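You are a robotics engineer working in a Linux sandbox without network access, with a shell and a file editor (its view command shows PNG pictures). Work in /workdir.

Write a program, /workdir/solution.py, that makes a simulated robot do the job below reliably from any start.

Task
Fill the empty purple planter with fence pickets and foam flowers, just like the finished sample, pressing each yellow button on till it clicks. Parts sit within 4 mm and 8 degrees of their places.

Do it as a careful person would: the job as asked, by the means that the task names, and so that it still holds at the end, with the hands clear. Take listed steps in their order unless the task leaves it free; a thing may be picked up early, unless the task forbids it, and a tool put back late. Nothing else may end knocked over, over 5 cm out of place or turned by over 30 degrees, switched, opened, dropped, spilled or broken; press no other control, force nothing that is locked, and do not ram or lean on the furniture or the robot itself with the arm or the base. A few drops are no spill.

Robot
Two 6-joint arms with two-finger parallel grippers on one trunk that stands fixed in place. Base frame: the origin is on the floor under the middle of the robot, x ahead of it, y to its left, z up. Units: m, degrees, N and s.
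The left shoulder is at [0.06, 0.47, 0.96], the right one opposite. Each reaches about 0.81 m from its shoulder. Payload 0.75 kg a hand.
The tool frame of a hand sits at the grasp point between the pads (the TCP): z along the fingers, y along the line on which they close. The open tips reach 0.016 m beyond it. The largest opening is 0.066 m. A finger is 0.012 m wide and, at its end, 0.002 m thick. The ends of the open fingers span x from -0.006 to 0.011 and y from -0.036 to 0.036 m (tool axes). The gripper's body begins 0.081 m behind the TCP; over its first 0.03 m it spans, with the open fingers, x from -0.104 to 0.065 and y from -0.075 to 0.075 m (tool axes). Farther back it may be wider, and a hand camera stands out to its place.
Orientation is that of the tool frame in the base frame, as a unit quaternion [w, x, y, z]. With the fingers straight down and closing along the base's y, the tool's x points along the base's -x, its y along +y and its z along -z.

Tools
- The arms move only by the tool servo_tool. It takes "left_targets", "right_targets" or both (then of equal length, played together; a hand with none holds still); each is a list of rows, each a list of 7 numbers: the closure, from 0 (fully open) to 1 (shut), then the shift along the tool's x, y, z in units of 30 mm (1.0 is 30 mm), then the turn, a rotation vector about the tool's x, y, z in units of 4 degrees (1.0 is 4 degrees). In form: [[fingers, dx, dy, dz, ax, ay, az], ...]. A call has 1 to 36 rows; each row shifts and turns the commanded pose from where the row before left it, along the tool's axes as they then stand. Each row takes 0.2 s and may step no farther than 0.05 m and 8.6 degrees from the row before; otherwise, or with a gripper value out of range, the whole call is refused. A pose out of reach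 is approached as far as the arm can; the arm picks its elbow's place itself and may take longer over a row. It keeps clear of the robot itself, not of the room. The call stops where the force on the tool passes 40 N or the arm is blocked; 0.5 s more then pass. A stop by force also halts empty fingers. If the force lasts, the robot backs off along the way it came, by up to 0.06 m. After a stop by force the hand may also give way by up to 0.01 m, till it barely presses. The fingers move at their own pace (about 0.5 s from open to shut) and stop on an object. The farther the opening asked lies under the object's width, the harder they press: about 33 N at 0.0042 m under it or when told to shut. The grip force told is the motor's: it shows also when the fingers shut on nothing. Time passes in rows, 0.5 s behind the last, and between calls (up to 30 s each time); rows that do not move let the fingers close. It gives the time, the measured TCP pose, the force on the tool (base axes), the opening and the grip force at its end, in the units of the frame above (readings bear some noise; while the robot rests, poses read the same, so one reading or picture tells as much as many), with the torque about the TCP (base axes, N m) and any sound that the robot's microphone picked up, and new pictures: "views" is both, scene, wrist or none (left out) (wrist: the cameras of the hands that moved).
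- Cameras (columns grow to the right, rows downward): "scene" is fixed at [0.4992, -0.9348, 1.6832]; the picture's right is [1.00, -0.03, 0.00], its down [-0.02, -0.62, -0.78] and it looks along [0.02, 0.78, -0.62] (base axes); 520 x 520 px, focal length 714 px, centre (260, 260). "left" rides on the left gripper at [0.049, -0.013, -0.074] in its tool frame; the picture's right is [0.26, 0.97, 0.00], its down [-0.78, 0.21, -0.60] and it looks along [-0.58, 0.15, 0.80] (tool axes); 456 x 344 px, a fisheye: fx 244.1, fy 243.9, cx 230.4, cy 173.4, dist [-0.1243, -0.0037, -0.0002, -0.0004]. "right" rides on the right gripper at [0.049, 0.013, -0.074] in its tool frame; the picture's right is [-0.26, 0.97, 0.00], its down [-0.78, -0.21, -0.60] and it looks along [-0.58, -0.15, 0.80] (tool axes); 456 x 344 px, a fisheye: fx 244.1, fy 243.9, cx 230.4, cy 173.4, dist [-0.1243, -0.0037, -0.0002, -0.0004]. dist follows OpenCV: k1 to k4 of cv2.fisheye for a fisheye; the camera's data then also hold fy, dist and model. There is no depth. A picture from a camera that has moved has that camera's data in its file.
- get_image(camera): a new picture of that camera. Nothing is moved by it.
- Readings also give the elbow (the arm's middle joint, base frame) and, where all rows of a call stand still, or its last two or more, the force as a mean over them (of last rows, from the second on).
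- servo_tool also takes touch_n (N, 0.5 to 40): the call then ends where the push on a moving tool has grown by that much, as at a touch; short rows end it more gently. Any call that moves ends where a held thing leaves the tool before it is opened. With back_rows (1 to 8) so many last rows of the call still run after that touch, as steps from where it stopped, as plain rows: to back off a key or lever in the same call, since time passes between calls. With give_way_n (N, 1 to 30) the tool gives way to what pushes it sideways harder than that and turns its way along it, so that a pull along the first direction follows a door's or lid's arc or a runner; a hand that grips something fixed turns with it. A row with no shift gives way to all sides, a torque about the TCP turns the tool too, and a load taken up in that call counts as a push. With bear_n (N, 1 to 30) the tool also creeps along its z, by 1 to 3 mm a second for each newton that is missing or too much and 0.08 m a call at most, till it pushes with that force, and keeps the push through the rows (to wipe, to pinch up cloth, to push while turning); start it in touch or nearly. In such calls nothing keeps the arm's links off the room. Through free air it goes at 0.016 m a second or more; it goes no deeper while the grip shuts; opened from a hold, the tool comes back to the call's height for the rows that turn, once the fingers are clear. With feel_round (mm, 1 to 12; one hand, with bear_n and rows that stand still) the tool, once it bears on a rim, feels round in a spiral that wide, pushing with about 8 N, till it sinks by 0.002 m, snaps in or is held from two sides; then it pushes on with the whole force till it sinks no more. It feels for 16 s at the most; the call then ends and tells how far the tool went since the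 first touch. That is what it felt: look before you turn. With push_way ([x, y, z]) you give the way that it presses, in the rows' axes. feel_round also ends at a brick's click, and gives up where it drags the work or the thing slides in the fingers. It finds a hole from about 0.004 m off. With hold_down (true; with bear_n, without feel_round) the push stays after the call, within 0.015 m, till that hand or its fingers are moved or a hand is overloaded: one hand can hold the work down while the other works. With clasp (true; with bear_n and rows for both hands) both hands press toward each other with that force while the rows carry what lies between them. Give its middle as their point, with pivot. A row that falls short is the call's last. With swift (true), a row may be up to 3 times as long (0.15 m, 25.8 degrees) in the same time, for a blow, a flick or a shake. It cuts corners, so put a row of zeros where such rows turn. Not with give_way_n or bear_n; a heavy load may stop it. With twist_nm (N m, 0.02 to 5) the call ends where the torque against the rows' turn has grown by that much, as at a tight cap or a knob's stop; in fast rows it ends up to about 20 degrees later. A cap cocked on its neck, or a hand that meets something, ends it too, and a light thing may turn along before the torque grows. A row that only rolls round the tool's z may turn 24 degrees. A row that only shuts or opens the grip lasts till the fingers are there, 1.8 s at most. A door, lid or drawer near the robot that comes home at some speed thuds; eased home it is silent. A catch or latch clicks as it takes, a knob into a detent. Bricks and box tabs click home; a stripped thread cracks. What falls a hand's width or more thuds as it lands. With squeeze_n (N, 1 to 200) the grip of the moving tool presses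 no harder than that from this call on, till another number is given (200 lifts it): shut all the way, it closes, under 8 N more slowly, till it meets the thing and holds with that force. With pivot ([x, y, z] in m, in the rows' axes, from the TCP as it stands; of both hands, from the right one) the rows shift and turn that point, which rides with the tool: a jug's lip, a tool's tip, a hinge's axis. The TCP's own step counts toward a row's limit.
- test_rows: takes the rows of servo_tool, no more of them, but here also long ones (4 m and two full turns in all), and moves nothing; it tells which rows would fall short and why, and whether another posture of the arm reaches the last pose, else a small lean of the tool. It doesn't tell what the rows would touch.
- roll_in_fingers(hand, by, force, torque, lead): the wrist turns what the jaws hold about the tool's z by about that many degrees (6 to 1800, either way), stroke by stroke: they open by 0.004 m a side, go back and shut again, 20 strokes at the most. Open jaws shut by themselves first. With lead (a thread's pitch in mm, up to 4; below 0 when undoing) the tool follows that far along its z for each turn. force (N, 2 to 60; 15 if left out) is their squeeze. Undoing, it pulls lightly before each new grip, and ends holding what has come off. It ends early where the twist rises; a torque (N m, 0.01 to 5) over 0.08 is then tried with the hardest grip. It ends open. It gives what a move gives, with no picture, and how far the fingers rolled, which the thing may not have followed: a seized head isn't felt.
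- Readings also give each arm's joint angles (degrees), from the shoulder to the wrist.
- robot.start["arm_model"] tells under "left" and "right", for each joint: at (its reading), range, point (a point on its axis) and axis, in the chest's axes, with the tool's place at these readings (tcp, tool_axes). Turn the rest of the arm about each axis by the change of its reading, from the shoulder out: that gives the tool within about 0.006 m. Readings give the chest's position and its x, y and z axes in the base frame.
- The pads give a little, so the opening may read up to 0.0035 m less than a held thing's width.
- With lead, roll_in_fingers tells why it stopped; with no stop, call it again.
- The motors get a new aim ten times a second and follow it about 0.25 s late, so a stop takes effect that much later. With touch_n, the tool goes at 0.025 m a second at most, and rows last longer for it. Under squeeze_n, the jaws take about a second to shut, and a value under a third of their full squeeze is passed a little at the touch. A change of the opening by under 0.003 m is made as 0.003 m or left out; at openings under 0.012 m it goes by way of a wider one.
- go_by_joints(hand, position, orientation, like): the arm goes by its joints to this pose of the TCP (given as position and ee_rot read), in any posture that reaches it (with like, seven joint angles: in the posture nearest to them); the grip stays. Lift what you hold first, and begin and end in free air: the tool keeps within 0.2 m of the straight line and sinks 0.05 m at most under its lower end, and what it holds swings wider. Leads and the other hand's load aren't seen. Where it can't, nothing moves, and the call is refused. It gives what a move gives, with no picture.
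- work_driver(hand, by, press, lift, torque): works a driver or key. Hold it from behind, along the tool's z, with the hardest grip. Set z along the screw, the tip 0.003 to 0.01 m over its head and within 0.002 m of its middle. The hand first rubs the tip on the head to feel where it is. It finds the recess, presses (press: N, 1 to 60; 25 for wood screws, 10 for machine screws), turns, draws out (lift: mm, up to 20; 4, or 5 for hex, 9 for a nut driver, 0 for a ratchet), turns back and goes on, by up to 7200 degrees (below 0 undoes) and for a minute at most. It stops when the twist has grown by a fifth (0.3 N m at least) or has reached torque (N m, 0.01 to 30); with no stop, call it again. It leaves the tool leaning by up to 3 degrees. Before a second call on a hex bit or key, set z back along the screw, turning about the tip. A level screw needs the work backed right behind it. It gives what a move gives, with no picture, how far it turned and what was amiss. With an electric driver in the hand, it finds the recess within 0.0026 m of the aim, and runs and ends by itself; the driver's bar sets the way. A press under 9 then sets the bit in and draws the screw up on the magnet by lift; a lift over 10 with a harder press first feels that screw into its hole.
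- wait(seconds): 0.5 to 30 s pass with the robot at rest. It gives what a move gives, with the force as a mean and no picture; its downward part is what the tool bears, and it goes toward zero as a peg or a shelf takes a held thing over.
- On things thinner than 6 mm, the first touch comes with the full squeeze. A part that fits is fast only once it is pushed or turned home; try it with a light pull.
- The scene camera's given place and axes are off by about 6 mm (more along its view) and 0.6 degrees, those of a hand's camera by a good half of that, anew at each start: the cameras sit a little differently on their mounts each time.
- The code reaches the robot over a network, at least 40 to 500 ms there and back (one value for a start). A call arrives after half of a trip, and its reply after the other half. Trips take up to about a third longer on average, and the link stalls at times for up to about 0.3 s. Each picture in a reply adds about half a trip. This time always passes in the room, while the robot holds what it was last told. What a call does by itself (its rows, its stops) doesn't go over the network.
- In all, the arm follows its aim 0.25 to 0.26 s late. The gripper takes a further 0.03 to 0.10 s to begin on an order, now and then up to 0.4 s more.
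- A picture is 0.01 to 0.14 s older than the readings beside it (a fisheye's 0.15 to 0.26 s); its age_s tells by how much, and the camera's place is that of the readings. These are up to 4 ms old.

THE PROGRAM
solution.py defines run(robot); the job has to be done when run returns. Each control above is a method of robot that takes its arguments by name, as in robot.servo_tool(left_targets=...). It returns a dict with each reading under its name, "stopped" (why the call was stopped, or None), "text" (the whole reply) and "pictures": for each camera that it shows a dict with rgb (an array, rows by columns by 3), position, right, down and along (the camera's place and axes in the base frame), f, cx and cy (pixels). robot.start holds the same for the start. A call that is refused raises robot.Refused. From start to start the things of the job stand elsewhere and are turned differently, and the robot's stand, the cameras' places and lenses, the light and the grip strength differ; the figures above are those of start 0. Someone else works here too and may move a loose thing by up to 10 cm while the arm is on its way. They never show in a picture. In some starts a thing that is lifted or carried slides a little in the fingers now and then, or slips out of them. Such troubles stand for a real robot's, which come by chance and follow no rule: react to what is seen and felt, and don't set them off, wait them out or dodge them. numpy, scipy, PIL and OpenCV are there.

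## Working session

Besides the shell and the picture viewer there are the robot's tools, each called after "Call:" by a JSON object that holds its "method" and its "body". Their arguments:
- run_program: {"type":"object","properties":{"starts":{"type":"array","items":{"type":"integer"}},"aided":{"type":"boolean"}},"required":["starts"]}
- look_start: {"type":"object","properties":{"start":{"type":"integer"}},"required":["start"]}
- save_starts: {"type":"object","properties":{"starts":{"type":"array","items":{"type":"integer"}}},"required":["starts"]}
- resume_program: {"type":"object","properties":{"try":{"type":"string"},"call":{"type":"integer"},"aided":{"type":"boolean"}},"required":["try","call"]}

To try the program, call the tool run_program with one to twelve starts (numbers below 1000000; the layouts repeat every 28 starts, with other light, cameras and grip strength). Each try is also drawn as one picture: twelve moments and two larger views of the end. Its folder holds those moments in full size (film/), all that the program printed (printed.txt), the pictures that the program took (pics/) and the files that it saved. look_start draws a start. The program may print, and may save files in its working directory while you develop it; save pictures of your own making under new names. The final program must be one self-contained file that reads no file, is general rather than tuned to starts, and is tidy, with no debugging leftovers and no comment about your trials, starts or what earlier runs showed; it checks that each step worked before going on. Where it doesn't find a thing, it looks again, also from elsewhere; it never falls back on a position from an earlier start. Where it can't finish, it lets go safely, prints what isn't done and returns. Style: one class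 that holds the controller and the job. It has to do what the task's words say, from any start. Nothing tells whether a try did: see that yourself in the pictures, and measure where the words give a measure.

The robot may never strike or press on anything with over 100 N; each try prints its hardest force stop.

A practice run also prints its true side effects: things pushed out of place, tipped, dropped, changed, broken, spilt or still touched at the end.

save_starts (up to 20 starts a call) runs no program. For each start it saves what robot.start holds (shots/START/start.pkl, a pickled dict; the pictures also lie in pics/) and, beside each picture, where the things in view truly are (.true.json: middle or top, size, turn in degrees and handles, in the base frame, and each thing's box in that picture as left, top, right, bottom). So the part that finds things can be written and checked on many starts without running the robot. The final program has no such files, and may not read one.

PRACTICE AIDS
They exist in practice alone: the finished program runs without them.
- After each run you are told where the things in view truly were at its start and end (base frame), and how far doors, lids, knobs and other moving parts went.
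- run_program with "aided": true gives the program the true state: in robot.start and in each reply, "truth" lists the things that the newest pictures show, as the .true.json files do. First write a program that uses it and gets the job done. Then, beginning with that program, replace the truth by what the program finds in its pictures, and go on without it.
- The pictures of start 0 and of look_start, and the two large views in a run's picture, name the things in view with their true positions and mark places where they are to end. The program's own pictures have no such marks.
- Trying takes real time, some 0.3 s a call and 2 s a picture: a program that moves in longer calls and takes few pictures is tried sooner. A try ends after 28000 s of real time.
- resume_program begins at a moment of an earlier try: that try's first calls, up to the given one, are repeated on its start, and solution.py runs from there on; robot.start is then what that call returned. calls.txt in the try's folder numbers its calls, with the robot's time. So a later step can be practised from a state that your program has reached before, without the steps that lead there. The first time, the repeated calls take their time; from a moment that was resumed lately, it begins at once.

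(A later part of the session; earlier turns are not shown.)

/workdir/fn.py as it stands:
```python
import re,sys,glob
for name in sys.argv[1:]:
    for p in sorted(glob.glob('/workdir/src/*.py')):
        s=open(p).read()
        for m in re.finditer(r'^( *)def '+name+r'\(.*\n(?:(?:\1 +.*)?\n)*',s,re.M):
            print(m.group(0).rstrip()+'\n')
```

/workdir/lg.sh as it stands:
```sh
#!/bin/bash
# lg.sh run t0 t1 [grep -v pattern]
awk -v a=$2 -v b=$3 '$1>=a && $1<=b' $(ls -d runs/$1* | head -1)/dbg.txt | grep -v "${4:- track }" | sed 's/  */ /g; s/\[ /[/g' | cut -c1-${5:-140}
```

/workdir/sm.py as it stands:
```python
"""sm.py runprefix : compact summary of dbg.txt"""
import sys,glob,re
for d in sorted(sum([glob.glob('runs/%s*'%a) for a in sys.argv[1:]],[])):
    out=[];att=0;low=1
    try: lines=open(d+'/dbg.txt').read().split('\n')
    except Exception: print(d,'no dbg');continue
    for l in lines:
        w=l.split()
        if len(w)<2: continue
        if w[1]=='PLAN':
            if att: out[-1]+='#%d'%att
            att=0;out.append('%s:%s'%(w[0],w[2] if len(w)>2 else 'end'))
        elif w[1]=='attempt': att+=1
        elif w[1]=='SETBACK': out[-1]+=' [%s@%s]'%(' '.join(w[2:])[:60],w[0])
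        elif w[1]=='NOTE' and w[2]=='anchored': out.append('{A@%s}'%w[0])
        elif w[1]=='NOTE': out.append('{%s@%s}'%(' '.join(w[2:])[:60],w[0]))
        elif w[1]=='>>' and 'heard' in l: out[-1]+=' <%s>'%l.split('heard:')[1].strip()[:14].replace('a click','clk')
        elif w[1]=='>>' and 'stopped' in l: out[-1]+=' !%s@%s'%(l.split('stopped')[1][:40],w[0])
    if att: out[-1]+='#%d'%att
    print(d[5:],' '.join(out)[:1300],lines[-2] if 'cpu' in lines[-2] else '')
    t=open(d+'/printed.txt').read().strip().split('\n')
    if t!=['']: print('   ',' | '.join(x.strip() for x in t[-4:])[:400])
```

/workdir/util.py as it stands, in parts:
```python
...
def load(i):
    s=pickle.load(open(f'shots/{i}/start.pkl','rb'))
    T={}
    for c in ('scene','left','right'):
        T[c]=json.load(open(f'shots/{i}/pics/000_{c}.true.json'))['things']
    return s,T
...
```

```bash
cd /workdir && python3 sm.py 035 | grep 218 | sed 's/=[0-9]*//g; s/ <snap>//g' | cut -c1-2500; cat runs/035_start218/printed.txt | cut -c1-300 | tail -20; ./lg.sh 035_start218 0 335 | cut -c1-200 | tail -120
```

```text
035_start218 66:tpi-22:L42/20#1 146:spi+67:R31/20#5 253:tpi+22:R10/20>h-67#2 305:tpi+22:R48/20 {rack not tracked@328} <thud, thud, th>#3 384:spi-67:R0/20>h-67 {rack not tracked@390} [the holder can't be seen@412] 412:spi-67:R10/20>h-67 {rack not tracked@420} [the holder can't be seen@442] 442:spi-67:R0/20>h-67 {rack not tracked@450} [the holder can't be seen@473] 473:spi-67:R10/20>h-67 {rack not tracked@480} [the holder can't be seen@503] 503:spi-67:R18/20>h-67 {rack not tracked@514} [the holder can't be seen@539] 539:spi-67:R0/20>h-67 {rack not tracked@546} [the holder can't be seen@569] 569:spi-67:R10/20>h-67 {rack not tracked@576} [the holder can't be seen@599] 599:spi-67:R18/20>h-67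 {rack not tracked@609} [the holder can't be seen@635] 635:mst-55:L36/4 {rack not tracked@644} [the holder can't be seen@667] 667:mst-55:L36/4 {rack not tracked@676} [the holder can't be seen@698] 698:mst-55:L31/4 {rack not tracked@707} [the holder can't be seen@729] 729:sst+55:L25/4 {rack not tracked@738} [the holder can't be seen@759] 759:sst+55:R25/4 {rack not tracked@768} [the holder can't be seen@790] 790:sst+55:L31/4 {rack not tracked@799} [the holder can't be seen@821] 821:sst+55:R31/4 {rack not tracked@829} [the holder can't be seen@852] 852:sst+5 1388 cpu 200.18
Not done: the short picket at -67 mm along the planter.
Not done: the medium stem at -55 mm along the planter.
Not done: the pink blossom at -55 mm along the planter.
Not done: the button at -55 mm along the planter.
Not done: the tall stem at +0 mm along the planter.
Not done: the orange blossom at +0 mm along the planter.
Not done: the button at +0 mm along the planter.
Not done: the short stem at +55 mm along the planter.
Not done: the red blossom at +55 mm along the planter.
Not done: the button at +55 mm along the planter.
178 spin 0 1.18
183 locate 105 short picket held *0.83/149/0.9 0.76/153/0.9 0.75/154/0.9 [-0.08 0.52 -0.32 0.39 0.05 0.01]
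184 locate 107 short picket held *0.83/152/0.9 0.74/156/1.0 0.74/155/1.0 [0.19 0.19 -0.24 0.21 -0.14 -0. ]
186 attempt 0 0.34 0.0 [-0. -0. 0.]
187 probe [0.48 0.72 3.65] off 0.04 step 2.0 force 0.0 [10.6 14.4 4.2]
187 probe [-0.25 -0.79 -0.36] off 0.73 step 2.0 force 0.0 [11.8 16.4 2.9]
188 probe [1.06 0.08 -1.67] off 1.34 step 2.0 force 0.5 [15.3 21.6 5.3]
189 probe [1.59 0.3 -1.63] off 1.90 step 2.0 force 1.9 [18. 23.6 6.5]
190 probe [1.32 0.1 -1.68] off 1.59 step 5.1 force 5.3 [20.6 26.3 6.6]
191 probe [0.02 -0.54 -2.06] off 0.34 step 5.1 force 8.6 [18.7 24.7 6.5]
191 probe [0.13 -0.21 -2.12] off 0.48 step 5.1 force 12.0 [16.5 21.2 9.6]
191 contact False [0.14 -0.38 -1.83] 0.0 0.41
194 locate 120 short picket held *0.76/152/0.9 0.71/153/0.9 0.73/153/0.9 [-0.06 0.04 -0.14 0.1 0.05 -0.01]
197 attempt 1 0.34 -1.78 [0. -0. 0.]
198 probe [0.94 0.9 4.66] off 0.27 step 2.0 force 0.0 [12.7 17.8 2.7]
199 probe [-0.05 -0.36 -0.31] off 0.29 step 2.0 force 0.0 [17.5 24.6 4. ]
200 probe [0.91 0.47 -0.2 ] off 1.04 step 2.0 force 1.5 [19.2 24.5 6.3]
200 probe [1.03 0.45 -0.11] off 1.12 step 2.0 force 2.9 [15.8 17.3 2. ]
201 probe [0.71 0.23 -0.28] off 0.78 step 2.0 force 4.1 [20.4 27. 5.4]
201 contact False [0.76 0.03 -0.29] -0.72 0.24
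204 locate 133 short picket held *0.76/152/0.7 0.74/152/0.9 0.58/153/1.0 [-0.28 -0.25 -0.04 -0.14 0.22 0. ]
207 attempt 2 0.39 -2.06 [-0. 0. -0.]
208 probe [1.5 2.1 6.04] off 1.11 step 2.0 force 1.6 [12.7 16.4 2.2]
209 probe [1.09 1.61 4.47] off 0.85 step 2.0 force 0.3 [11.6 15.3 0.9]
209 probe [0.1 -0.03 4.04] off 0.92 step 0.0 force 0.3 [2.3 1. -3.9]
210 probe [0.23 0.39 4.4 ] off 0.59 step 0.0 force 0.3 [4.2 6.3 -0.3]
211 probe [0.7 1.43 4.72] off 0.50 step 0.0 force 0.3 [0.5 2.4 -0.4]
212 probe [0.64 0.79 2.95] off 0.29 step 2.0 force 0.2 [15.2 19.2 1.5]
213 probe [-0.25 0.2 0.14] off 0.32 step 2.0 force 0.0 [16.5 22. 1.1]
213 probe [0.02 0.49 -0.18] off 0.52 step 2.0 force 1.2 [18.6 27.6 3.3]
214 probe [0.27 0.67 -0.17] off 0.74 step 2.0 force 2.5 [17.8 23.8 4.3]
215 probe [0.27 0.56 -0.25] off 0.66 step 2.0 force 3.9 [19.7 26.2 3.4]
215 contact False [-0. 0.8 -0.12] -0.29 -0.74
218 locate 151 short picket held *0.80/152/1.0 0.79/151/1.0 0.79/149/1.0 [-0.25 -0.14 -0.07 -0.06 0.19 -0.02]
220 attempt 3 0.44 -2.18 [-0.16 -0.25 0. ]
221 probe [0.48 0.38 5.03] off 0.62 step 2.0 force 0.0 [18. 24.7 0.7]
222 probe [0.12 0.22 1.99] off 0.24 step 2.0 force 0.0 [18.3 24.7 -0.2]
223 probe [-0.05 0.14 0.06] off 0.14 step 2.0 force 0.1 [19.2 26.2 1.2]
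223 probe [0.1 0.47 -0.1 ] off 0.49 step 2.0 force 1.3 [18.6 24.3 3.1]
224 probe [0.27 0.56 -0.03] off 0.61 step 2.0 force 2.7 [17.7 24.7 1.6]
225 probe [0.31 0.64 -0.16] off 0.73 step 2.0 force 4.0 [19.8 25.9 1.8]
225 contact False [-0.56 0.9 -0.2 ] 0.19 -1.04
228 locate 164 short picket held *0.58/151/0.2 0.66/152/0.2 0.61/153/0.2 [-0.1 -0.11 0.01 -0.07 0.07 -0.04]
229 attempt 4 0.79 -2.38 [0.5 0.25 0. ]
230 probe [3.17 2.57 7.33] off 2.40 step 2.0 force 1.9 [1.7 2.2 4.6]
231 probe [0.03 0.39 6.02] off 1.09 step 2.0 force 0.5 [-8.9 -12.6 -2.5]
232 probe [1.32 0.32 3.73] off 0.89 step 2.0 force 0.0 [10.7 14.7 3.8]
232 probe [0.5 0.22 3.41] off 0.43 step 0.0 force 0.0 [-5.9 -8.8 -1.5]
233 probe [-0.41 1.06 3.49] off 0.98 step 0.0 force 0.0 [0. -0.9 -1.4]
234 probe [-0.15 1.49 3.52] off 1.03 step 0.0 force 0.0 [8.9 13.1 2.3]
235 probe [1.18 0.21 3.23] off 0.83 step 0.0 force 0.0 [4.6 6.9 1.5]
236 probe [0.73 0.51 3.13] off 0.31 step 0.0 force 0.0 [11.2 15.9 2.7]
236 probe [-0.37 0.26 2.82] off 0.81 step 0.0 force 0.0 [-6.5 -9.3 -1.8]
237 probe [0.16 0.48 2.85] off 0.26 step 0.0 force 0.0 [-1.2 0.3 1.7]
238 probe [0.8 1.04 2.31] off 0.73 step 2.0 force 1.0 [9.7 12.6 3.4]
239 probe [-0.28 0.9 1.84] off 0.77 step 0.0 force 1.0 [-10.8 -14.6 -1.8]
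240 probe [-0.19 0.01 2.21] off 0.64 step 0.0 force 1.0 [-13.2 -15.7 -2.6]
240 probe [1.36 0.59 2.72] off 0.96 step 0.0 force 1.0 [5.1 7.3 3.3]
241 probe [-0.31 -0.86 -0.48] off 0.78 step 2.0 force 0.0 [10.5 11.6 0.1]
242 probe [0.09 0.16 -3.92] off 1.14 step 2.0 force 0.0 [12.8 18. 2.5]
243 probe [0.02 0.09 -5.83] off 1.52 step 2.0 force 0.1 [3. 5.1 1.1]
244 probe [-0.17 0.22 -8.66] off 2.27 step 3.0 force 0.1 [13.2 16.3 2.8]
244 locate 185 short picket held 0.67/95/0.0 *0.81/96/0.0 0.81/96/0.0 [-3.55 -0.8 0.31 -0.7 2.56 -1.97]
244 still 0.27 2.65
244 contact True [0.73 0.45 -8.17] -0.85 -0.15
245 probe [0.2 0.24 -11.62] off 3.27 step 3.0 force 0.0 [2.4 3.9 4.2]
246 probe [-0.04 0.28 -14.96] off 4.09 step 3.0 force 0.0 [10.1 14.2 3.7]
246 probe [-0.11 0.25 -17.69] off 4.81 step 3.0 force 0.2 [9.6 11.1 4.2]
247 probe [-0.26 0.33 -20.14] off 5.51 step 3.0 force 0.4 [7.6 11.3 3.9]
253 locate 193 short picket *0.90/59/0.0 0.90/59/0.0 [-0. 0.38 -0.1 0.04 -0.54 0.62]
253 PLAN tpi+22:R10/20>h-67=27 spi-67:R0/20>h-67=30 mst-55:L36/4=13 pbl-55:L0/42=10 bbu-55:L0/17=10 sst+55:L25/4=11 rbl+55:L18/42=11 tst+0:R
259 locate 196 tall picket *0.88/42/0.0 0.88/42/0.0 [0.07 0.37 -0.06 -0.14 -0.29 1.16]
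261 locate 198 tall picket *0.94/49/0.0 0.94/49/0.0 [-0.06 0.09 -0.01 -0.01 -0.02 0.83]
264 locate 201 tall picket *0.69/85/0.0 0.69/85/0.0 [-0.24 0.09 -0.51 0.02 0.26 1.89]
266 at grasp 0.47
267 opening 18.9
270 locate 206 tall picket held *0.72/151/0.7 0.76/152/0.7 0.76/152/0.7 [1.21 0.2 -0.4 -0.12 -0.63 0.2 ]
270 spin 0 0.11
275 locate 208 tall picket held 0.74/152/1.0 *0.88/151/1.0 0.88/151/1.0 [-0.09 -0.28 -0.62 -0.38 0.16 -1.56]
275 spin 0 0.11
275 spin 0 0.11
278 locate 210 tall picket held *0.82/151/0.9 0.83/149/1.0 0.83/149/1.0 [0.06 0.1 -0.14 0.04 -0.04 -0. ]
280 locate 212 tall picket held *0.74/148/1.0 0.76/148/1.0 0.73/151/0.8 [1.94 -0.73 0.15 -0.44 -1.08 -0.12]
281 attempt 0 0.81 0.0 [-0. -0. 0.]
282 probe [0.44 1.36 6.81] off 0.89 step 2.0 force 0.0 [18.1 20.9 2.5]
283 probe [0.57 0.58 3.33] off 0.19 step 2.0 force 0.0 [18.4 21. 1.2]
284 probe [-0.06 -0.15 1.22] off 0.51 step 2.0 force 0.0 [18.9 21.7 1. ]
284 probe [-0.21 -0.27 0.45] off 0.47 step 0.0 force 0.0 [18.6 22.2 3.6]
285 probe [-0.16 -0.36 0.26] off 0.46 step 2.0 force 1.6 [19.1 20.3 4.3]
286 probe [0.23 0.14 0.2 ] off 0.20 step 2.0 force 3.4 [17.8 20.6 5.7]
287 probe [0.45 0.32 0.05] off 0.52 step 2.0 force 5.1 [18.9 19.9 6.1]
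287 contact False [0.14 0.61 -1.4 ] -0.15 -0.6
290 locate 225 tall picket held *0.81/150/1.0 0.79/151/1.0 0.79/151/1.0 [-2. 0.11 -0.11 0.05 1.12 0.05]
291 attempt 1 0.46 -1.19 [0. -0. 0.]
292 probe [2. 2.56 6.2 ] off 1.37 step 2.0 force 0.0 [2.5 2.7 4.6]
293 probe [-0.42 0.05 2.18] off 0.93 step 2.0 force 0.0 [8.8 9.8 3.6]
294 probe [0.02 -0.44 1.13] off 0.71 step 0.0 force 0.0 [2.8 3.6 4.6]
294 probe [-0.24 0.2 0.93] off 0.43 step 0.0 force 0.0 [-0.5 -2.2 3.3]
295 probe [0.55 0.22 0.75] off 0.39 step 0.0 force 0.0 [-4.2 -2. 3. ]
296 probe [0.27 0.12 -1.05] off 0.58 step 2.0 force 0.2 [-20.6 -20.8 -3.2]
297 probe [0.7 -0.11 -3.85] off 1.64 step 2.0 force 0.0 [-20. -22.4 -1.8]
298 probe [1. 0.07 -4.2 ] off 2.08 step 2.0 force 1.5 [-20.1 -21.4 -0.6]
298 probe [-0.8 -0.05 -8.52] off 2.15 step 3.8 force 0.0 [14.3 13. 3.6]
298 locate 237 tall picket held 0.68/76/0.0 *0.95/78/0.0 0.95/78/0.0 [-2.58 0.86 1.29 0.94 1.42 0.78]
298 still 1.16 1.69
298 contact True [0.1 0.43 -9.27] -0.11 -0.43
300 probe [-0.27 -0.67 -12.61] off 3.33 step 3.0 force 0.0 [5. 6. 2.7]
305 locate 242 tall picket 0.44/50/0.0 *0.90/59/0.0 [-1.16 0.07 -0.03 0.26 6.37 1.35]
305 PLAN tpi+22:R48/20=17 spi-67:R0/20>h-67=30 mst-55:L36/4=13 sst+55:L25/4=11 rbl+55:L18/42=11 pbl-55:L0/42=10 tst+0:R42/8=16 obl+0:R36/42=
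311 locate 245 tall picket *1.00/77/0.0 1.00/77/0.0 [-0.25 0.02 0.13 0.02 1.4 0.1 ]
313 locate 247 tall picket *0.95/59/0.0 0.95/59/0.0 [-0.09 -0.36 -0.41 -0.03 0.21 0.41]
318 locate 251 tall picket *0.75/170/0.0 0.75/170/0.0 [0.03 0.23 -0.9 0.63 0.44 3.08]
319 at grasp 0.65
320 opening 18.9
323 locate 256 tall picket held 0.54/228/0.0 0.59/237/0.0 *0.47/243/1.0 [5.12 0.69 8.38 -0.35 -1.44 -10.82]
323 spin 0 8.2
328 refind 0.26 0.19 109 [61.67 123.58 -10.79]
328 locate 258 tall picket held 0.14/243/0.0 0.21/247/0.0 0.23/243/0.0 [-0.07 0.2 -0. 0.15 0.05 0.02]
328 NOTE rack not tracked
332 refind 0.41 0.41 97 [-15.79 52.95 -1.99]
```

View /workdir/runs/035_start218/film.png

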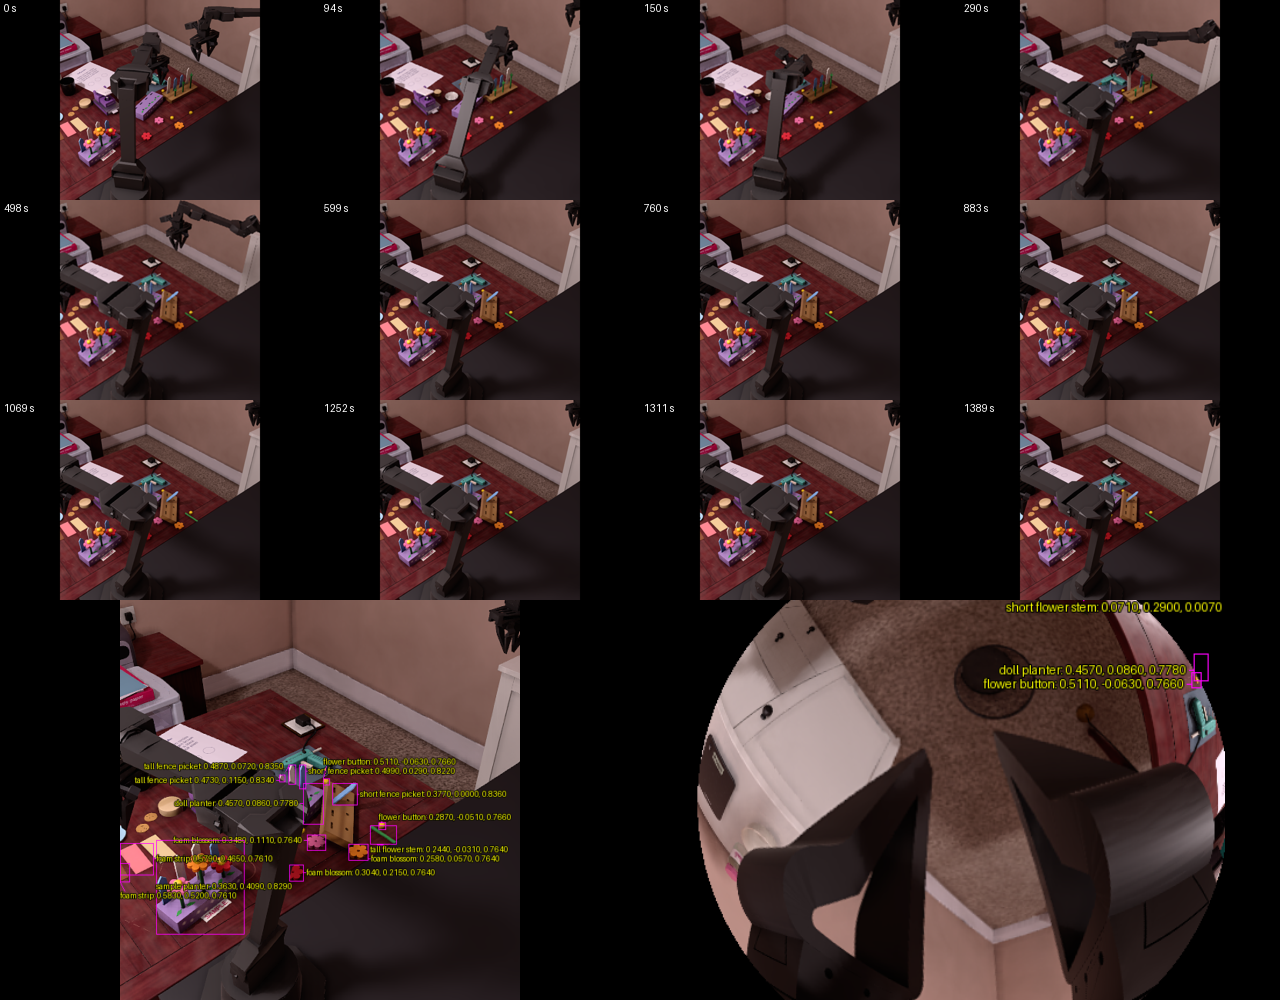

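```bash
cd /workdir && python3 show.py 035_start218 300 345 c=4 n=12 s=0.75 o=0; ./lg.sh 035_start218 298 390 | cut -c1-200 | head -60; python3 fn.py pick pick_stick draw_out 2>/dev/null | head -150
```

```text
298 probe [1. 0.07 -4.2 ] off 2.08 step 2.0 force 1.5 [-20.1 -21.4 -0.6]
298 probe [-0.8 -0.05 -8.52] off 2.15 step 3.8 force 0.0 [14.3 13. 3.6]
298 locate 237 tall picket held 0.68/76/0.0 *0.95/78/0.0 0.95/78/0.0 [-2.58 0.86 1.29 0.94 1.42 0.78]
298 still 1.16 1.69
298 contact True [0.1 0.43 -9.27] -0.11 -0.43
300 probe [-0.27 -0.67 -12.61] off 3.33 step 3.0 force 0.0 [5. 6. 2.7]
305 locate 242 tall picket 0.44/50/0.0 *0.90/59/0.0 [-1.16 0.07 -0.03 0.26 6.37 1.35]
305 PLAN tpi+22:R48/20=17 spi-67:R0/20>h-67=30 mst-55:L36/4=13 sst+55:L25/4=11 rbl+55:L18/42=11 pbl-55:L0/42=10 tst+0:R42/8=16 obl+0:R36/42=
311 locate 245 tall picket *1.00/77/0.0 1.00/77/0.0 [-0.25 0.02 0.13 0.02 1.4 0.1 ]
313 locate 247 tall picket *0.95/59/0.0 0.95/59/0.0 [-0.09 -0.36 -0.41 -0.03 0.21 0.41]
318 locate 251 tall picket *0.75/170/0.0 0.75/170/0.0 [0.03 0.23 -0.9 0.63 0.44 3.08]
319 at grasp 0.65
320 opening 18.9
323 locate 256 tall picket held 0.54/228/0.0 0.59/237/0.0 *0.47/243/1.0 [5.12 0.69 8.38 -0.35 -1.44 -10.82]
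323 spin 0 8.2
328 refind 0.26 0.19 109 [61.67 123.58 -10.79]
328 locate 258 tall picket held 0.14/243/0.0 0.21/247/0.0 0.23/243/0.0 [-0.07 0.2 -0. 0.15 0.05 0.02]
328 NOTE rack not tracked
332 refind 0.41 0.41 97 [-15.79 52.95 -1.99]
339 >> heard: thud, thud, thud, thud
339 spin 0 8.21
339 spin 0 8.21
344 locate 266 tall picket held 0.16/238/0.0 *0.39/223/0.7 0.38/222/0.5 [0.39 1.77 1.78 0.74 -1.03 10.48]
346 locate 268 tall picket held 0.27/222/0.6 *0.42/222/0.8 0.51/203/0.9 [5.56 1.62 -4.97 1.76 -6.14 4.69]
348 attempt 0 0.76 0.0 [-0. -0. 0.]
349 probe [0.77 0.98 5.53] off 0.21 step 2.0 force 0.9 [9.8 21.6 5.8]
349 probe [1.13 1.49 5.39] off 0.64 step 2.0 force 2.1 [10.3 21.7 5.7]
350 probe [1.21 1.63 5.45] off 0.78 step 2.0 force 3.4 [9.8 15.6 3.2]
351 probe [0.65 1.28 5.29] off 0.21 step 2.0 force 4.6 [-2.5 -4.5 0.2]
352 probe [0.65 1.03 5.27] off 0.07 step 2.0 force 5.9 [10.9 22.1 4.6]
353 probe [1.03 1.58 5.08] off 0.69 step 2.0 force 7.0 [11.3 22. 6.2]
353 contact False [1.08 0.07 4.2 ] -1.04 0.3
355 locate 281 tall picket held 0.45/219/0.8 *0.65/200/0.9 0.64/199/0.9 [4.65 0.59 -4.25 0.57 -3.97 1.38]
358 attempt 1 0.31 3.83 [0. -0. 0.]
358 probe [-0.23 -0.11 2.18] off 0.72 step 2.0 force 0.0 [12.3 19.5 -0.1]
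359 probe [-0.75 -0.39 -2.3 ] off 0.48 step 0.0 force 0.0 [15.8 30.2 1.4]
360 probe [1.05 0.72 -2.25] off 1.74 step 2.0 force 1.3 [15.6 29.6 2.8]
361 probe [1.15 0.84 -2.18] off 1.87 step 5.5 force 4.9 [16.6 31.2 1.7]
362 probe [0.93 0.7 -2.51] off 1.69 step 5.5 force 8.1 [17.8 30.9 3. ]
362 probe [0.62 0.55 -2.29] off 1.33 step 5.5 force 11.8 [16.6 30. 4.1]
362 contact False [0.87 0.44 -2.32] -0.95 -0.22
365 locate 294 tall picket held *0.68/198/0.9 0.68/201/0.9 0.67/202/0.9 [-0.9 -0.68 -0.16 -0.6 0.76 0.02]
369 attempt 2 1.31 1.77 [-0. 0. -0.]
370 probe [-0.47 -0.53 -2.13] off 0.22 step 2.0 force 0.0 [12. 21.5 1.2]
370 probe [0.9 -0.12 -4.59] off 1.66 step 2.0 force 0.0 [16.2 27.4 2.8]
371 probe [1.03 0.21 -5.86] off 2.24 step 2.0 force 0.5 [16.9 28. 1.8]
372 probe [0.13 0.39 -8.87] off 2.57 step 3.0 force 0.0 [17.3 30.3 0.1]
372 locate 304 tall picket held *0.54/138/0.0 0.60/138/0.0 0.59/138/0.0 [0.15 -0.1 -0.01 -0.12 -0.13 0.01]
372 still -0.01 0.18
372 contact True [0.94 0.06 -7.88] -0.93 0.11
373 probe [0.37 0.03 -11.35] off 3.04 step 3.0 force 0.0 [13.3 23. 1.5]
374 probe [0.42 0.22 -12.93] off 3.63 step 3.0 force 0.9 [11. 19.7 1.9]
375 probe [0.03 0.46 -17.36] off 4.86 step 3.0 force 0.0 [17.4 30.7 1.4]
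376 probe [0.16 0.54 -17.81] off 5.11 step 3.0 force 1.6 [14.8 24.9 3.2]
377 probe [0.37 0.48 -18.32] off 5.30 step 5.5 force 4.8 [16.4 29.3 4.6]
377 probe [0.32 0.73 -18.67] off 5.58 step 5.5 force 8.1 [16.7 28.7 5.4]
378 probe [0.12 0.67 -19.11] off 5.56 step 5.5 force 11.3 [18. 30.4 4.4]
384 locate 315 tall picket *0.85/67/0.0 0.85/67/0.0 [-0.78 0.01 -0.82 -0.12 0.22 1.26]
384 PLAN spi-67:R0/20>h-67=30 mst-55:L36/4=13 pbl-55:L0/42=10 bbu-55:L0/17=10 sst+55:L25/4=11 rbl+55:L18/42=11 tst+0:R42/8=16 obl+0:R36/42=1
390 NOTE rack not tracked
    def pick(self, move):
        part, hand, arm = move.part, move.hand, self.arms[move.hand]
        part.pose = part.pose @ move.spin
        planned = self.pose_of(part)
        touch = apply(move.grasp.pose, move.grasp.pad)

        def aim():
            return within_reach(hand, self.pose_of(part) @ move.grasp.pose, apply(self.pose_of(part), touch))

        def sight(view):
            found = self.locate(view, part)
            moved = twist_between(planned, self.pose_of(part))
            if np.linalg.norm(moved[:2]) > 14 or abs(moved[5]) > 12 * DEG:
                raise Setback("the %s has moved" % part.kind, False)
            return found

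        self.grip(hand, move.grasp.opening)
        seen = sight(self.sight_rack(hand, part, lambda: self.lookout(hand, aim(), apply(self.pose_of(part), touch))))
        rise = bulk_of(part.kind, self.pose_of(part))[:, 2].max() + 20 - self.lowest_point(hand, aim())[2]
        if seen != 0 or part.sunk:
            self.travel(hand, shifted(aim(), rise * UP))
            closer = sight(self.observe(hand, part))
            seen = seen if closer is None else closer
        if not seen and not part.sunk:  # in a rack the fingers will tell
            self.ghosts.append((part.kind, apply(planned, PARTS[part.kind][0] / 2 * UP)[:2]))
            raise self.lose(part)
        self.require(self.glide(hand, shifted(aim(), rise * UP)))
        self.settle(hand, move.grasp.pad, apply(self.pose_of(part), touch) + rise * UP, 1.2, 3)
        self.require(self.glide(hand, shifted(aim(), 3 * UP), step=8, still=1))
        sight(self.observe(hand, part))
        miss = self.settle(hand, move.grasp.pad, apply(self.pose_of(part), touch), 0.9, 8, slack=1)
        self.say("  at grasp", miss)  #DBG
        if miss > 4:
            raise Setback("the fingers don't get to the %s" % part.kind)
        self.grip(hand, 0, squeeze_n=6 if part.kind in BLOSSOMS else 200)
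        self.say("  opening", arm.opening)  #DBG
        self.take(hand, part, move.grasp)
Traceback (most recent call last):
  File "/workdir/show.py", line 17, in <module>
    ims.append(draw(v,its,int(opt.get('s',1)),crop=crop));lab.append('%d t%.0f'%(n,o['t']))
                          ~~~^^^^^^^^^^^^^^^^
ValueError: invalid literal for int() with base 10: '0.75'
```

View /workdir/v/a.png

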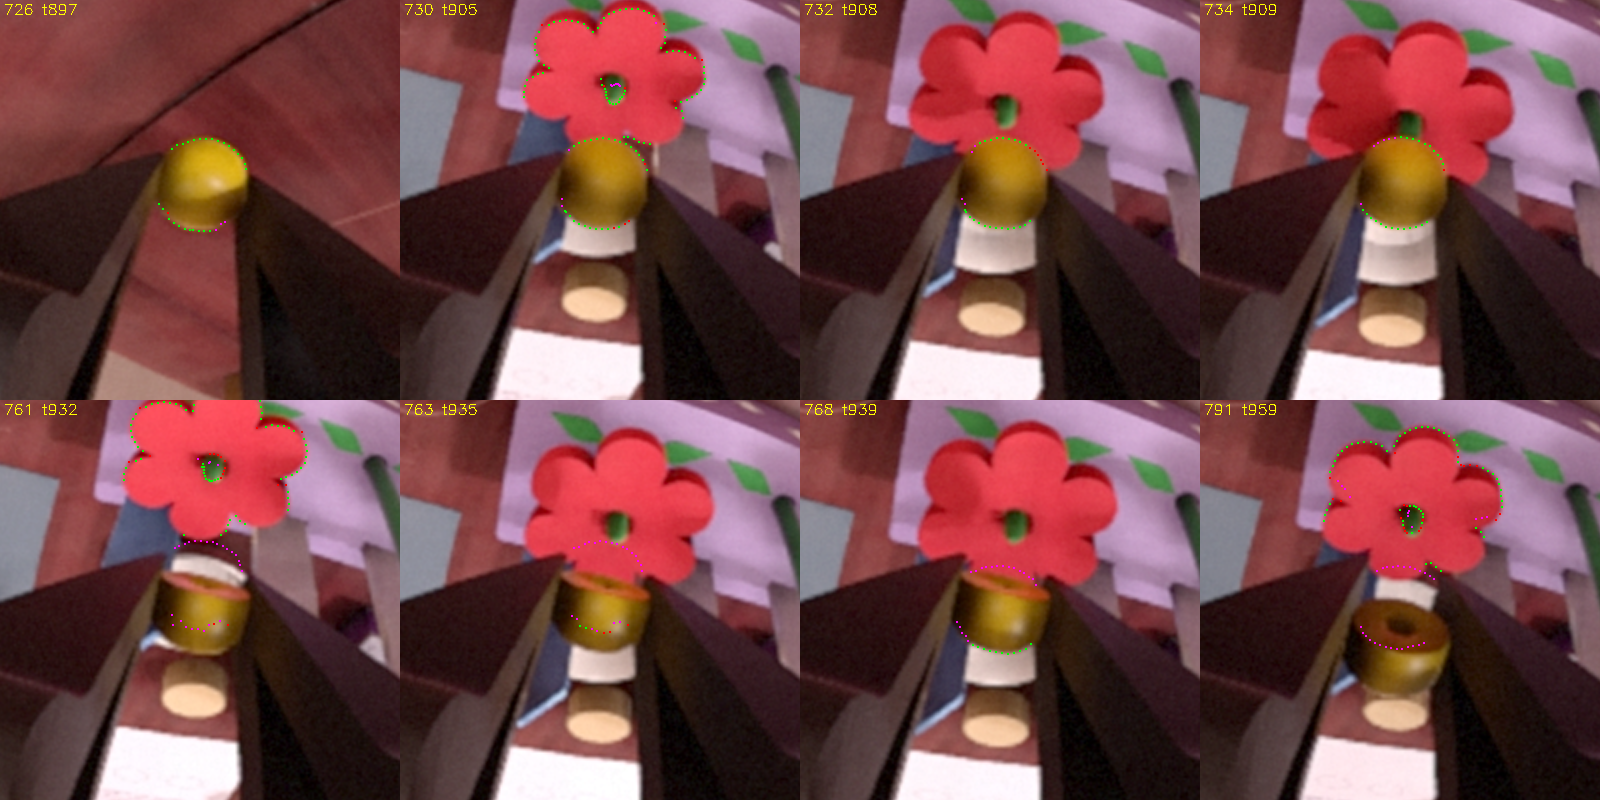

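```bash
cd /workdir && python3 show.py 035_start218 296 345 c=4 n=12 s=1 o=0; python3 fn.py take lift_out withdraw carry | head -150
```

```text
11
    def take(self, hand, part, grasp):
        """Books a part as held, centred between the pads, and lifts it clear."""
        arm, pose, depth = self.arms[hand], self.pose_of(part), part.sunk
        touch = apply(grasp.pose, grasp.pad)
        between = apply(invert(self.tool(hand)) @ pose, touch) * (1, 0, 1)
        arm.held, arm.grasp, arm.sighted = part, grasp, False
        part.carrier, part.x, part.sunk = hand, None, 0
        part.pose = frame(grasp.pose[:3, :3].T, between - grasp.pose[:3, :3].T @ touch)
        if depth:  # straight along the hole
            self.glide(hand, shifted(self.tool(hand), (depth + 4) * unit(pose[:3, 2] + UP)), step=4)
        self.glide(hand, shifted(self.tool(hand), 26 * UP), step=8, still=1)
        self.check_hold(hand)
```

View /workdir/v/a.png

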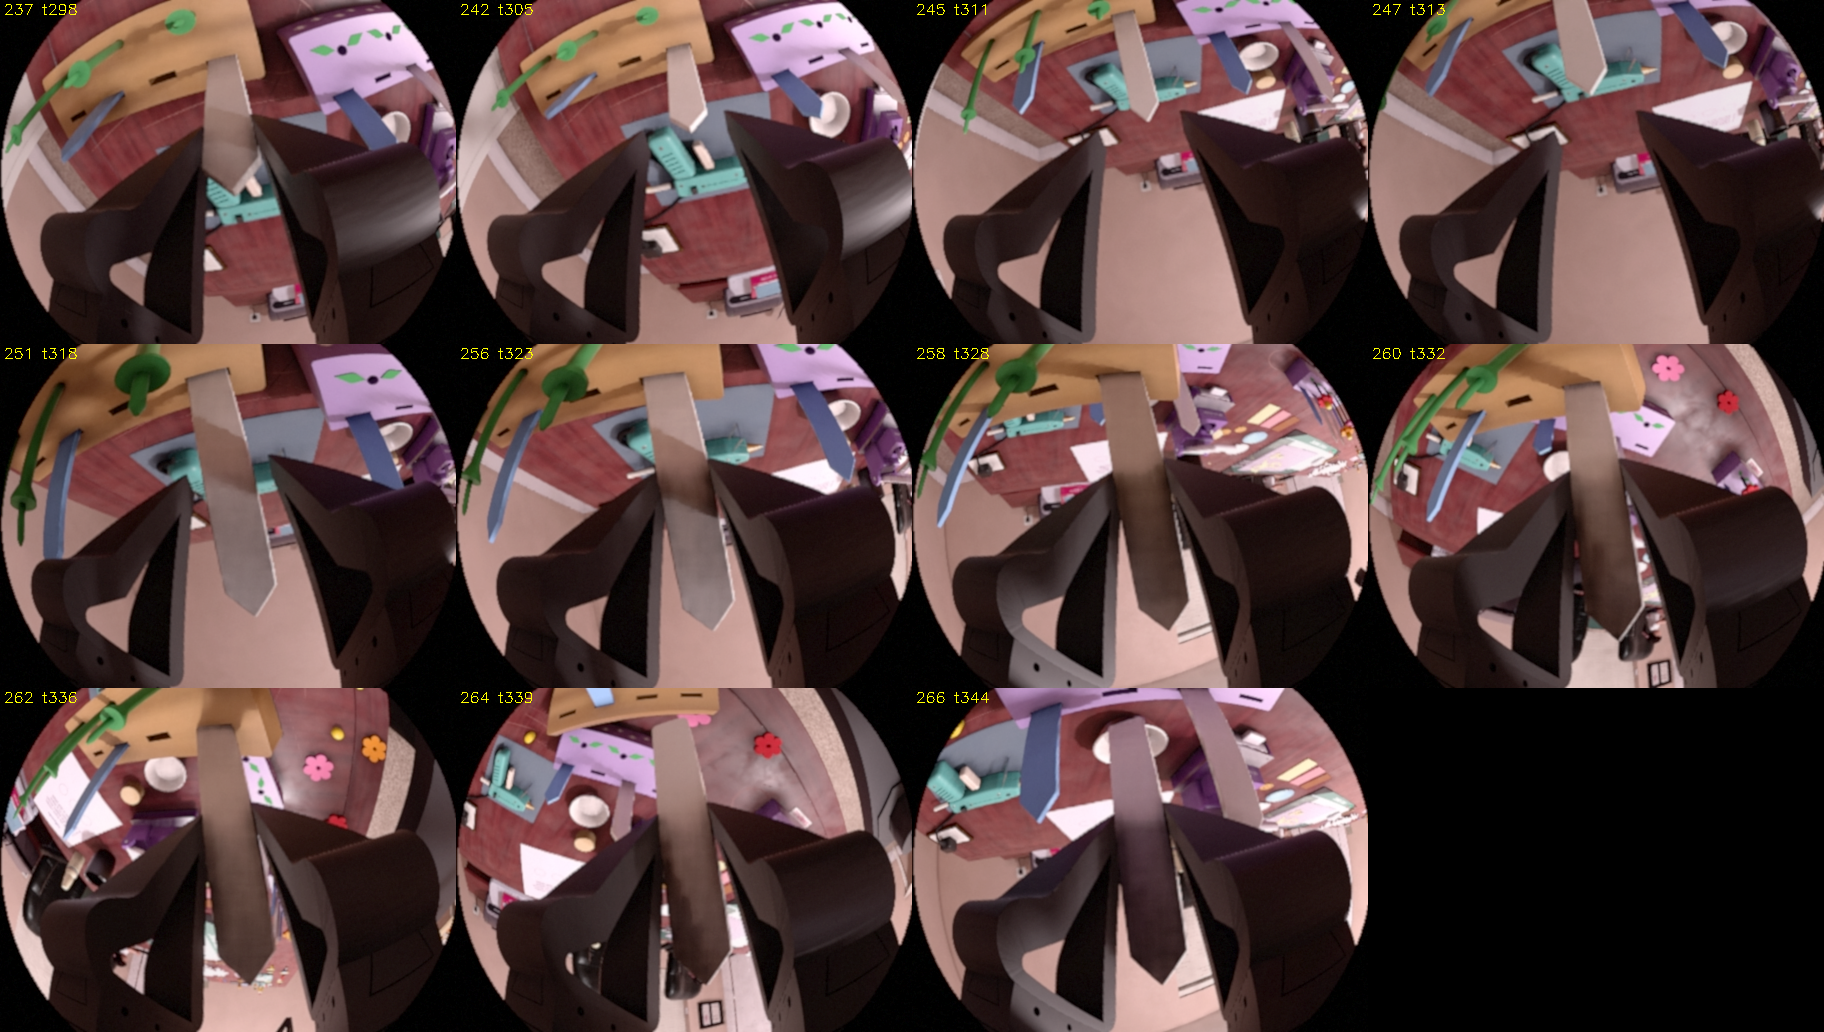

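```bash
cd /workdir && python3 fn.py observe check_hold track track_rack refind locate glide holds_still sight_rack | cut -c1-170
```

```text
    def observe(self, hand, spot, held=True):
        """A picture that shows the rack under a spot, the held part and how they lie to each other."""
        rack, play = self.rack_of(spot), self.PLAY[hand]
        self.cov[play, play] += np.diag(0.5 * self.PLAY_SPREAD ** 2)
        if rack is not None:
            self.loosen(rack, 0.15, 0.08)
        view = self.picture(hand, rack)
        if held:
            self.check_hold(hand, view)
        if rack is not None and view.tracked[rack.name] is False:
            self.say("NOTE rack not tracked")  #DBG
        return view

    def check_hold(self, hand, view=None):
        """Makes sure that a hand still holds its part, and finds how it holds it. Returns how well it is seen."""
        arm = self.arms[hand]
        if arm.held is None:
            return None
        if arm.held.kind in BLOSSOMS:
            arm.held.sunk = int(np.clip(BLOSSOM_WIDTH - arm.opening, 0, 12))
        seen = self.locate(view or self.picture(hand), arm.held)
        if arm.opening < 1.5 and (not seen or arm.grasp.width > 5):
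            raise self.lose(arm.held)
        return seen

    def track(self, view, rack):
        """Refines the calibration and a rack's place; None if the view shows too little of the rack."""
        pose, prior = self.expectation(view, rack)
        corners = apply(pose, pieces_of(rack.kind)[0])
        ray = pose[:3, 3] - view.pose[:3, 3]
        if in_picture(view, project(view, corners)).mean() < 0.2 or -unit(ray)[2] < 0.38:
            return None
        if np.trace(prior[:3, :3]) > 22 ** 2:
            return False
        fit = fit_edges(view, rack.kind, pose, prior, self.screens(view), reaches=(7, 4, 3, 2))
        self.last_fit = fit  #DBG
        if fit.count < 40:
            return None
        if fit.share < (0.7 if self.goals or rack.name == "planter" else 0.58):  # unknown things hide edges
            return False
        if self.learn(view, rack, fit, prior):
            return True
        self.loosen(rack, 4, 2)
        return self.learn(view, rack, fit, prior)

    def refind(self, view, rack):
        """Looks for a rack around the place where it was expected."""
        pose = self.pose_of(rack)
        fits = [fit for fit in self.rack_candidates(view, rack, pose[:3, 3])
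                if np.linalg.norm(fit.pose[:2, 3] - pose[:2, 3]) < 150 and fit.pose[:2, 0] @ pose[:2, 0] > 0.3]
        for fit in fits[:1]:
            if fit.share > 0.85 and self.learn(view, rack, fit, fit.prior):
                return True
            state = self.state.copy()
            self.state[rack.place] = *fit.pose[:2, 3], yaw_of(fit.pose)
            screens = self.screens(view)
            self.state = state
            again = fit_edges(view, rack.kind, fit.pose, fit.prior, screens, reaches=(3, 2, 2))
            again.prior = fit.prior
            self.say("  refind", fit.share, again.share, again.count, again.pose[:3, 3] - pose[:3, 3])  #DBG
            if again.share > 0.75 and again.count >= 40:
                return self.learn(view, rack, again, fit.prior) or self.adopt(view, rack, again)
        return False

    def locate(self, view, part):
        """Refines a part's pose from a view. Returns how well it is seen: 0 if not, None if the view can't tell."""
        self.place_camera(view)
        prior, starts, shifts = self.part_prior(view, part)
        expected, screens = self.pose_of(part), self.screens(view, part)
        fits = [fit_edges(view, part.kind, expected, prior, screens, part.sunk, (4, 3, 2, 2))]
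        if part.carrier in HANDS:  # most likely it hasn't moved in the fingers
            tightness = 150 if self.arms[part.carrier].sighted else 7
            fits.insert(0, fit_edges(view, part.kind, expected, prior / tightness, screens, part.sunk, (3, 2, 2)))
        found = max((best_shift(view, part.kind, start, shifts, screens, part.sunk) for start in starts),
                    key=lambda found: found.score - 0.002 * np.linalg.norm(found.pose[:3, 3] - expected[:3, 3]))
        fits.append(fit_edges(view, part.kind, found.pose, prior, screens, part.sunk, (4, 3, 2, 2), expected))
        most = max(fit.count for fit in fits)
        squareness = view.tool[:3, 1] * (part.carrier in HANDS) / (5 * DEG)  # the pads keep a part square to them
        merits = [fit.share * fit.count / (most + 1) + 0.3 * fit.foot - (fit.pose[:3, 2] @ squareness) ** 2 for fit in fits]
        least = 0.35 if part.carrier in HANDS else 0.42 if part.kind == "button" else 0.5 if is_upright(expected) else 0.58
        fit = next((fit for fit, merit in zip(fits, merits) if merit > max(merits) - 0.1 and fit.share >= least), None)
        if fit and part.carrier in HANDS and part.kind in STICKS and not part.sunk:
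            slip = np.linalg.norm(fit.pose[:3, 3] - expected[:3, 3]) > (1 if self.arms[part.carrier].sighted else 5)
            fit = None if slip and fit.foot < 0.5 and fit.share < 0.75 else fit  # too little to go by
        self.log[-1].setdefault("fits", []).append(fit or fits[0])  #DBG
        self.say("  locate", len(self.log) - 1, part.kind, "held" if part.carrier in HANDS else "", *["%s%.2f/%d/%.1f" % ("*" * (f is fit), f.share, f.count, f.foot) for 
        if fit is None or fit.count < 8:
            return None if fits[0].count < 8 else 0
        self.set_pose(part, fit.pose, part.carrier)
        if part.carrier in HANDS:
            self.arms[part.carrier].sighted |= fit.foot > 0.5 or part.kind not in STICKS
        return fit.count * (fit.share - 0.3)

    def glide(self, hand, goal, step=25.0, **options):
        return self.follow(hand, self.straight(hand, self.tool(hand), self.reachable(hand, goal), step), **options)

    def holds_still(self, hand, view, sunk):
        """Whether the held stick, with its foot in a hole, has neither slid nor swung between the pads."""
        arm, part = self.arms[hand], self.arms[hand].held
        before, part.sunk = part.pose, sunk
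        self.check_hold(hand, view)
        change, part.sunk = invert(before) @ part.pose, 0
        pad = apply(invert(before), arm.grasp.pad)
        self.say("   still", (apply(change, pad) - pad)[2], np.arccos(min(change[2, 2], 1)) / DEG)  #DBG
        if (apply(change, pad) - pad)[2] > 3 or change[2, 2] < np.cos(12 * DEG):
            return False
        part.pose = before
        return True

    def sight_rack(self, hand, spot, pose):
        """Goes to the tool pose that a function gives and makes sure of the rack under a spot."""
        rack = self.rack_of(spot)
        for _ in range(3):
            aim = pose()
            self.travel(hand, aim)
            view = self.observe(hand, spot)
            if rack is not None and not view.tracked[rack.name]:
                self.find_rack(hand, rack)
            if np.linalg.norm(twist_between(aim, pose())[:2]) < 25:
                return view
        raise Setback("the %s keeps moving" % rack.name)
```

```bash
cd /workdir && python3 - <<'E'
import pickle,numpy as np
L=pickle.load(open('runs/035_start218/log.pkl','rb'))
print(type(L),len(L),type(L[0]), (L[0].keys() if isinstance(L[0],dict) else [type(x) for x in L[0]]))
E
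cat lj.py; grep -n "def " src/*.py | sed 's/.*def //; s/(.*//' | tr '\n' ' '
```

```text
<class 'list'> 802 <class 'dict'> dict_keys(['stopped', 'text', 't', 'left_position', 'left_ee_rot', 'left_force', 'left_mean force', 'left_wrist_torque', 'left_opening', 'left_finger_force', 'left_joint angles', 'left_elbow', 'right_position', 'right_ee_rot', 'right_force', 'right_mean force', 'right_wrist_torque', 'right_opening', 'right_finger_force', 'right_joint angles', 'right_elbow', "left joints allow a turn about the tool's z of", 'chest position', 'chest axes', 'truth', 'pictures', 'hand', 'command', 'sense', 'options', 'state'])
"""lj.py run t0 t1 [every]: joints and poses"""
from dev import *
run=sorted(glob.glob('runs/%s*'%sys.argv[1]))[0];t0,t1=float(sys.argv[2]),float(sys.argv[3])
L=pickle.load(open(run+'/log.pkl','rb'));k=0
for n,o in enumerate(L):
    if t0<=o['t']<=t1 and 'view_pose' not in o:
        k+=1
        if k%int((sys.argv+[1])[4]): continue
        h=o['hand'];p=PlanterJob.read_pose(o,h);c=o['command']
        q=np.delete(o[h+'_joint angles'],2)*JOINT_SIGNS[h]
        print(n,'%.0f'%o['t'],h[0],np.round(p[:3,3]).astype(int),'cmd',np.round(c[:3,3]).astype(int),'z',p[:3,2],'q',np.round(q).astype(int),'cq',np.round(joints_for(h,c)/DEG).astype(int),'op %.0f'%(o[h+'_opening']*1e3),np.round(o[h+'_force']).astype(int))
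unit spin about frame flat_pose invert apply shifted nudged twist_between yaw_of turned tool_rotation spread arm_chain tool_pose joints_for arm_jacobian gravity_lead ring lathe petal_centres pieces_of markings_of spins_of lying_pose button_poses is_propped is_upright grasp tip_grasp grasps_of bulk_of gaps_to_hand hand_points gaps_to_rack crowding posture_cost within_reach pixels_of project on_plane in_picture sample membership likeness colour_map walk silhouettes covered finger_pieces finger_edges facing is_plain edge_points edge_normals find_edges colour_of hidden best_shift grid fit_edges button_match colour_share sightings sightings_in_space __init__ say read_pose given_pose absorb_readings joint_errors true_joints tool pose_of carrier_pose set_pose make_view place_camera balance sensitivity learn loosen expectation calibrate_mount screens track rack_candidates adopt refind send lead resting_command anchor follow straight reachable glide arc metric inch settle swing lowest_point ascent travel approach require relax grip picture register look_at discover blooms sprouts evidence add_part read_sticks read_sample find_on_table find_propped tour find_rack search read_attitude survey station goal spot_pose relay_spots is_free clearance free_patches obstacles rate_spot spot_costs grasp_costs route costs taken plan spare_parts part_prior locate lose check_hold is_there rack_of observe sight_rack lookout pick aim sight take holding_pose best_spins probe holds_still seat mouth foot over let_go book stem_under rise_from locate_pin thread tip over pin_lookouts place spin lay_down stow set_free tip_up carry_out review work finish run 
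```

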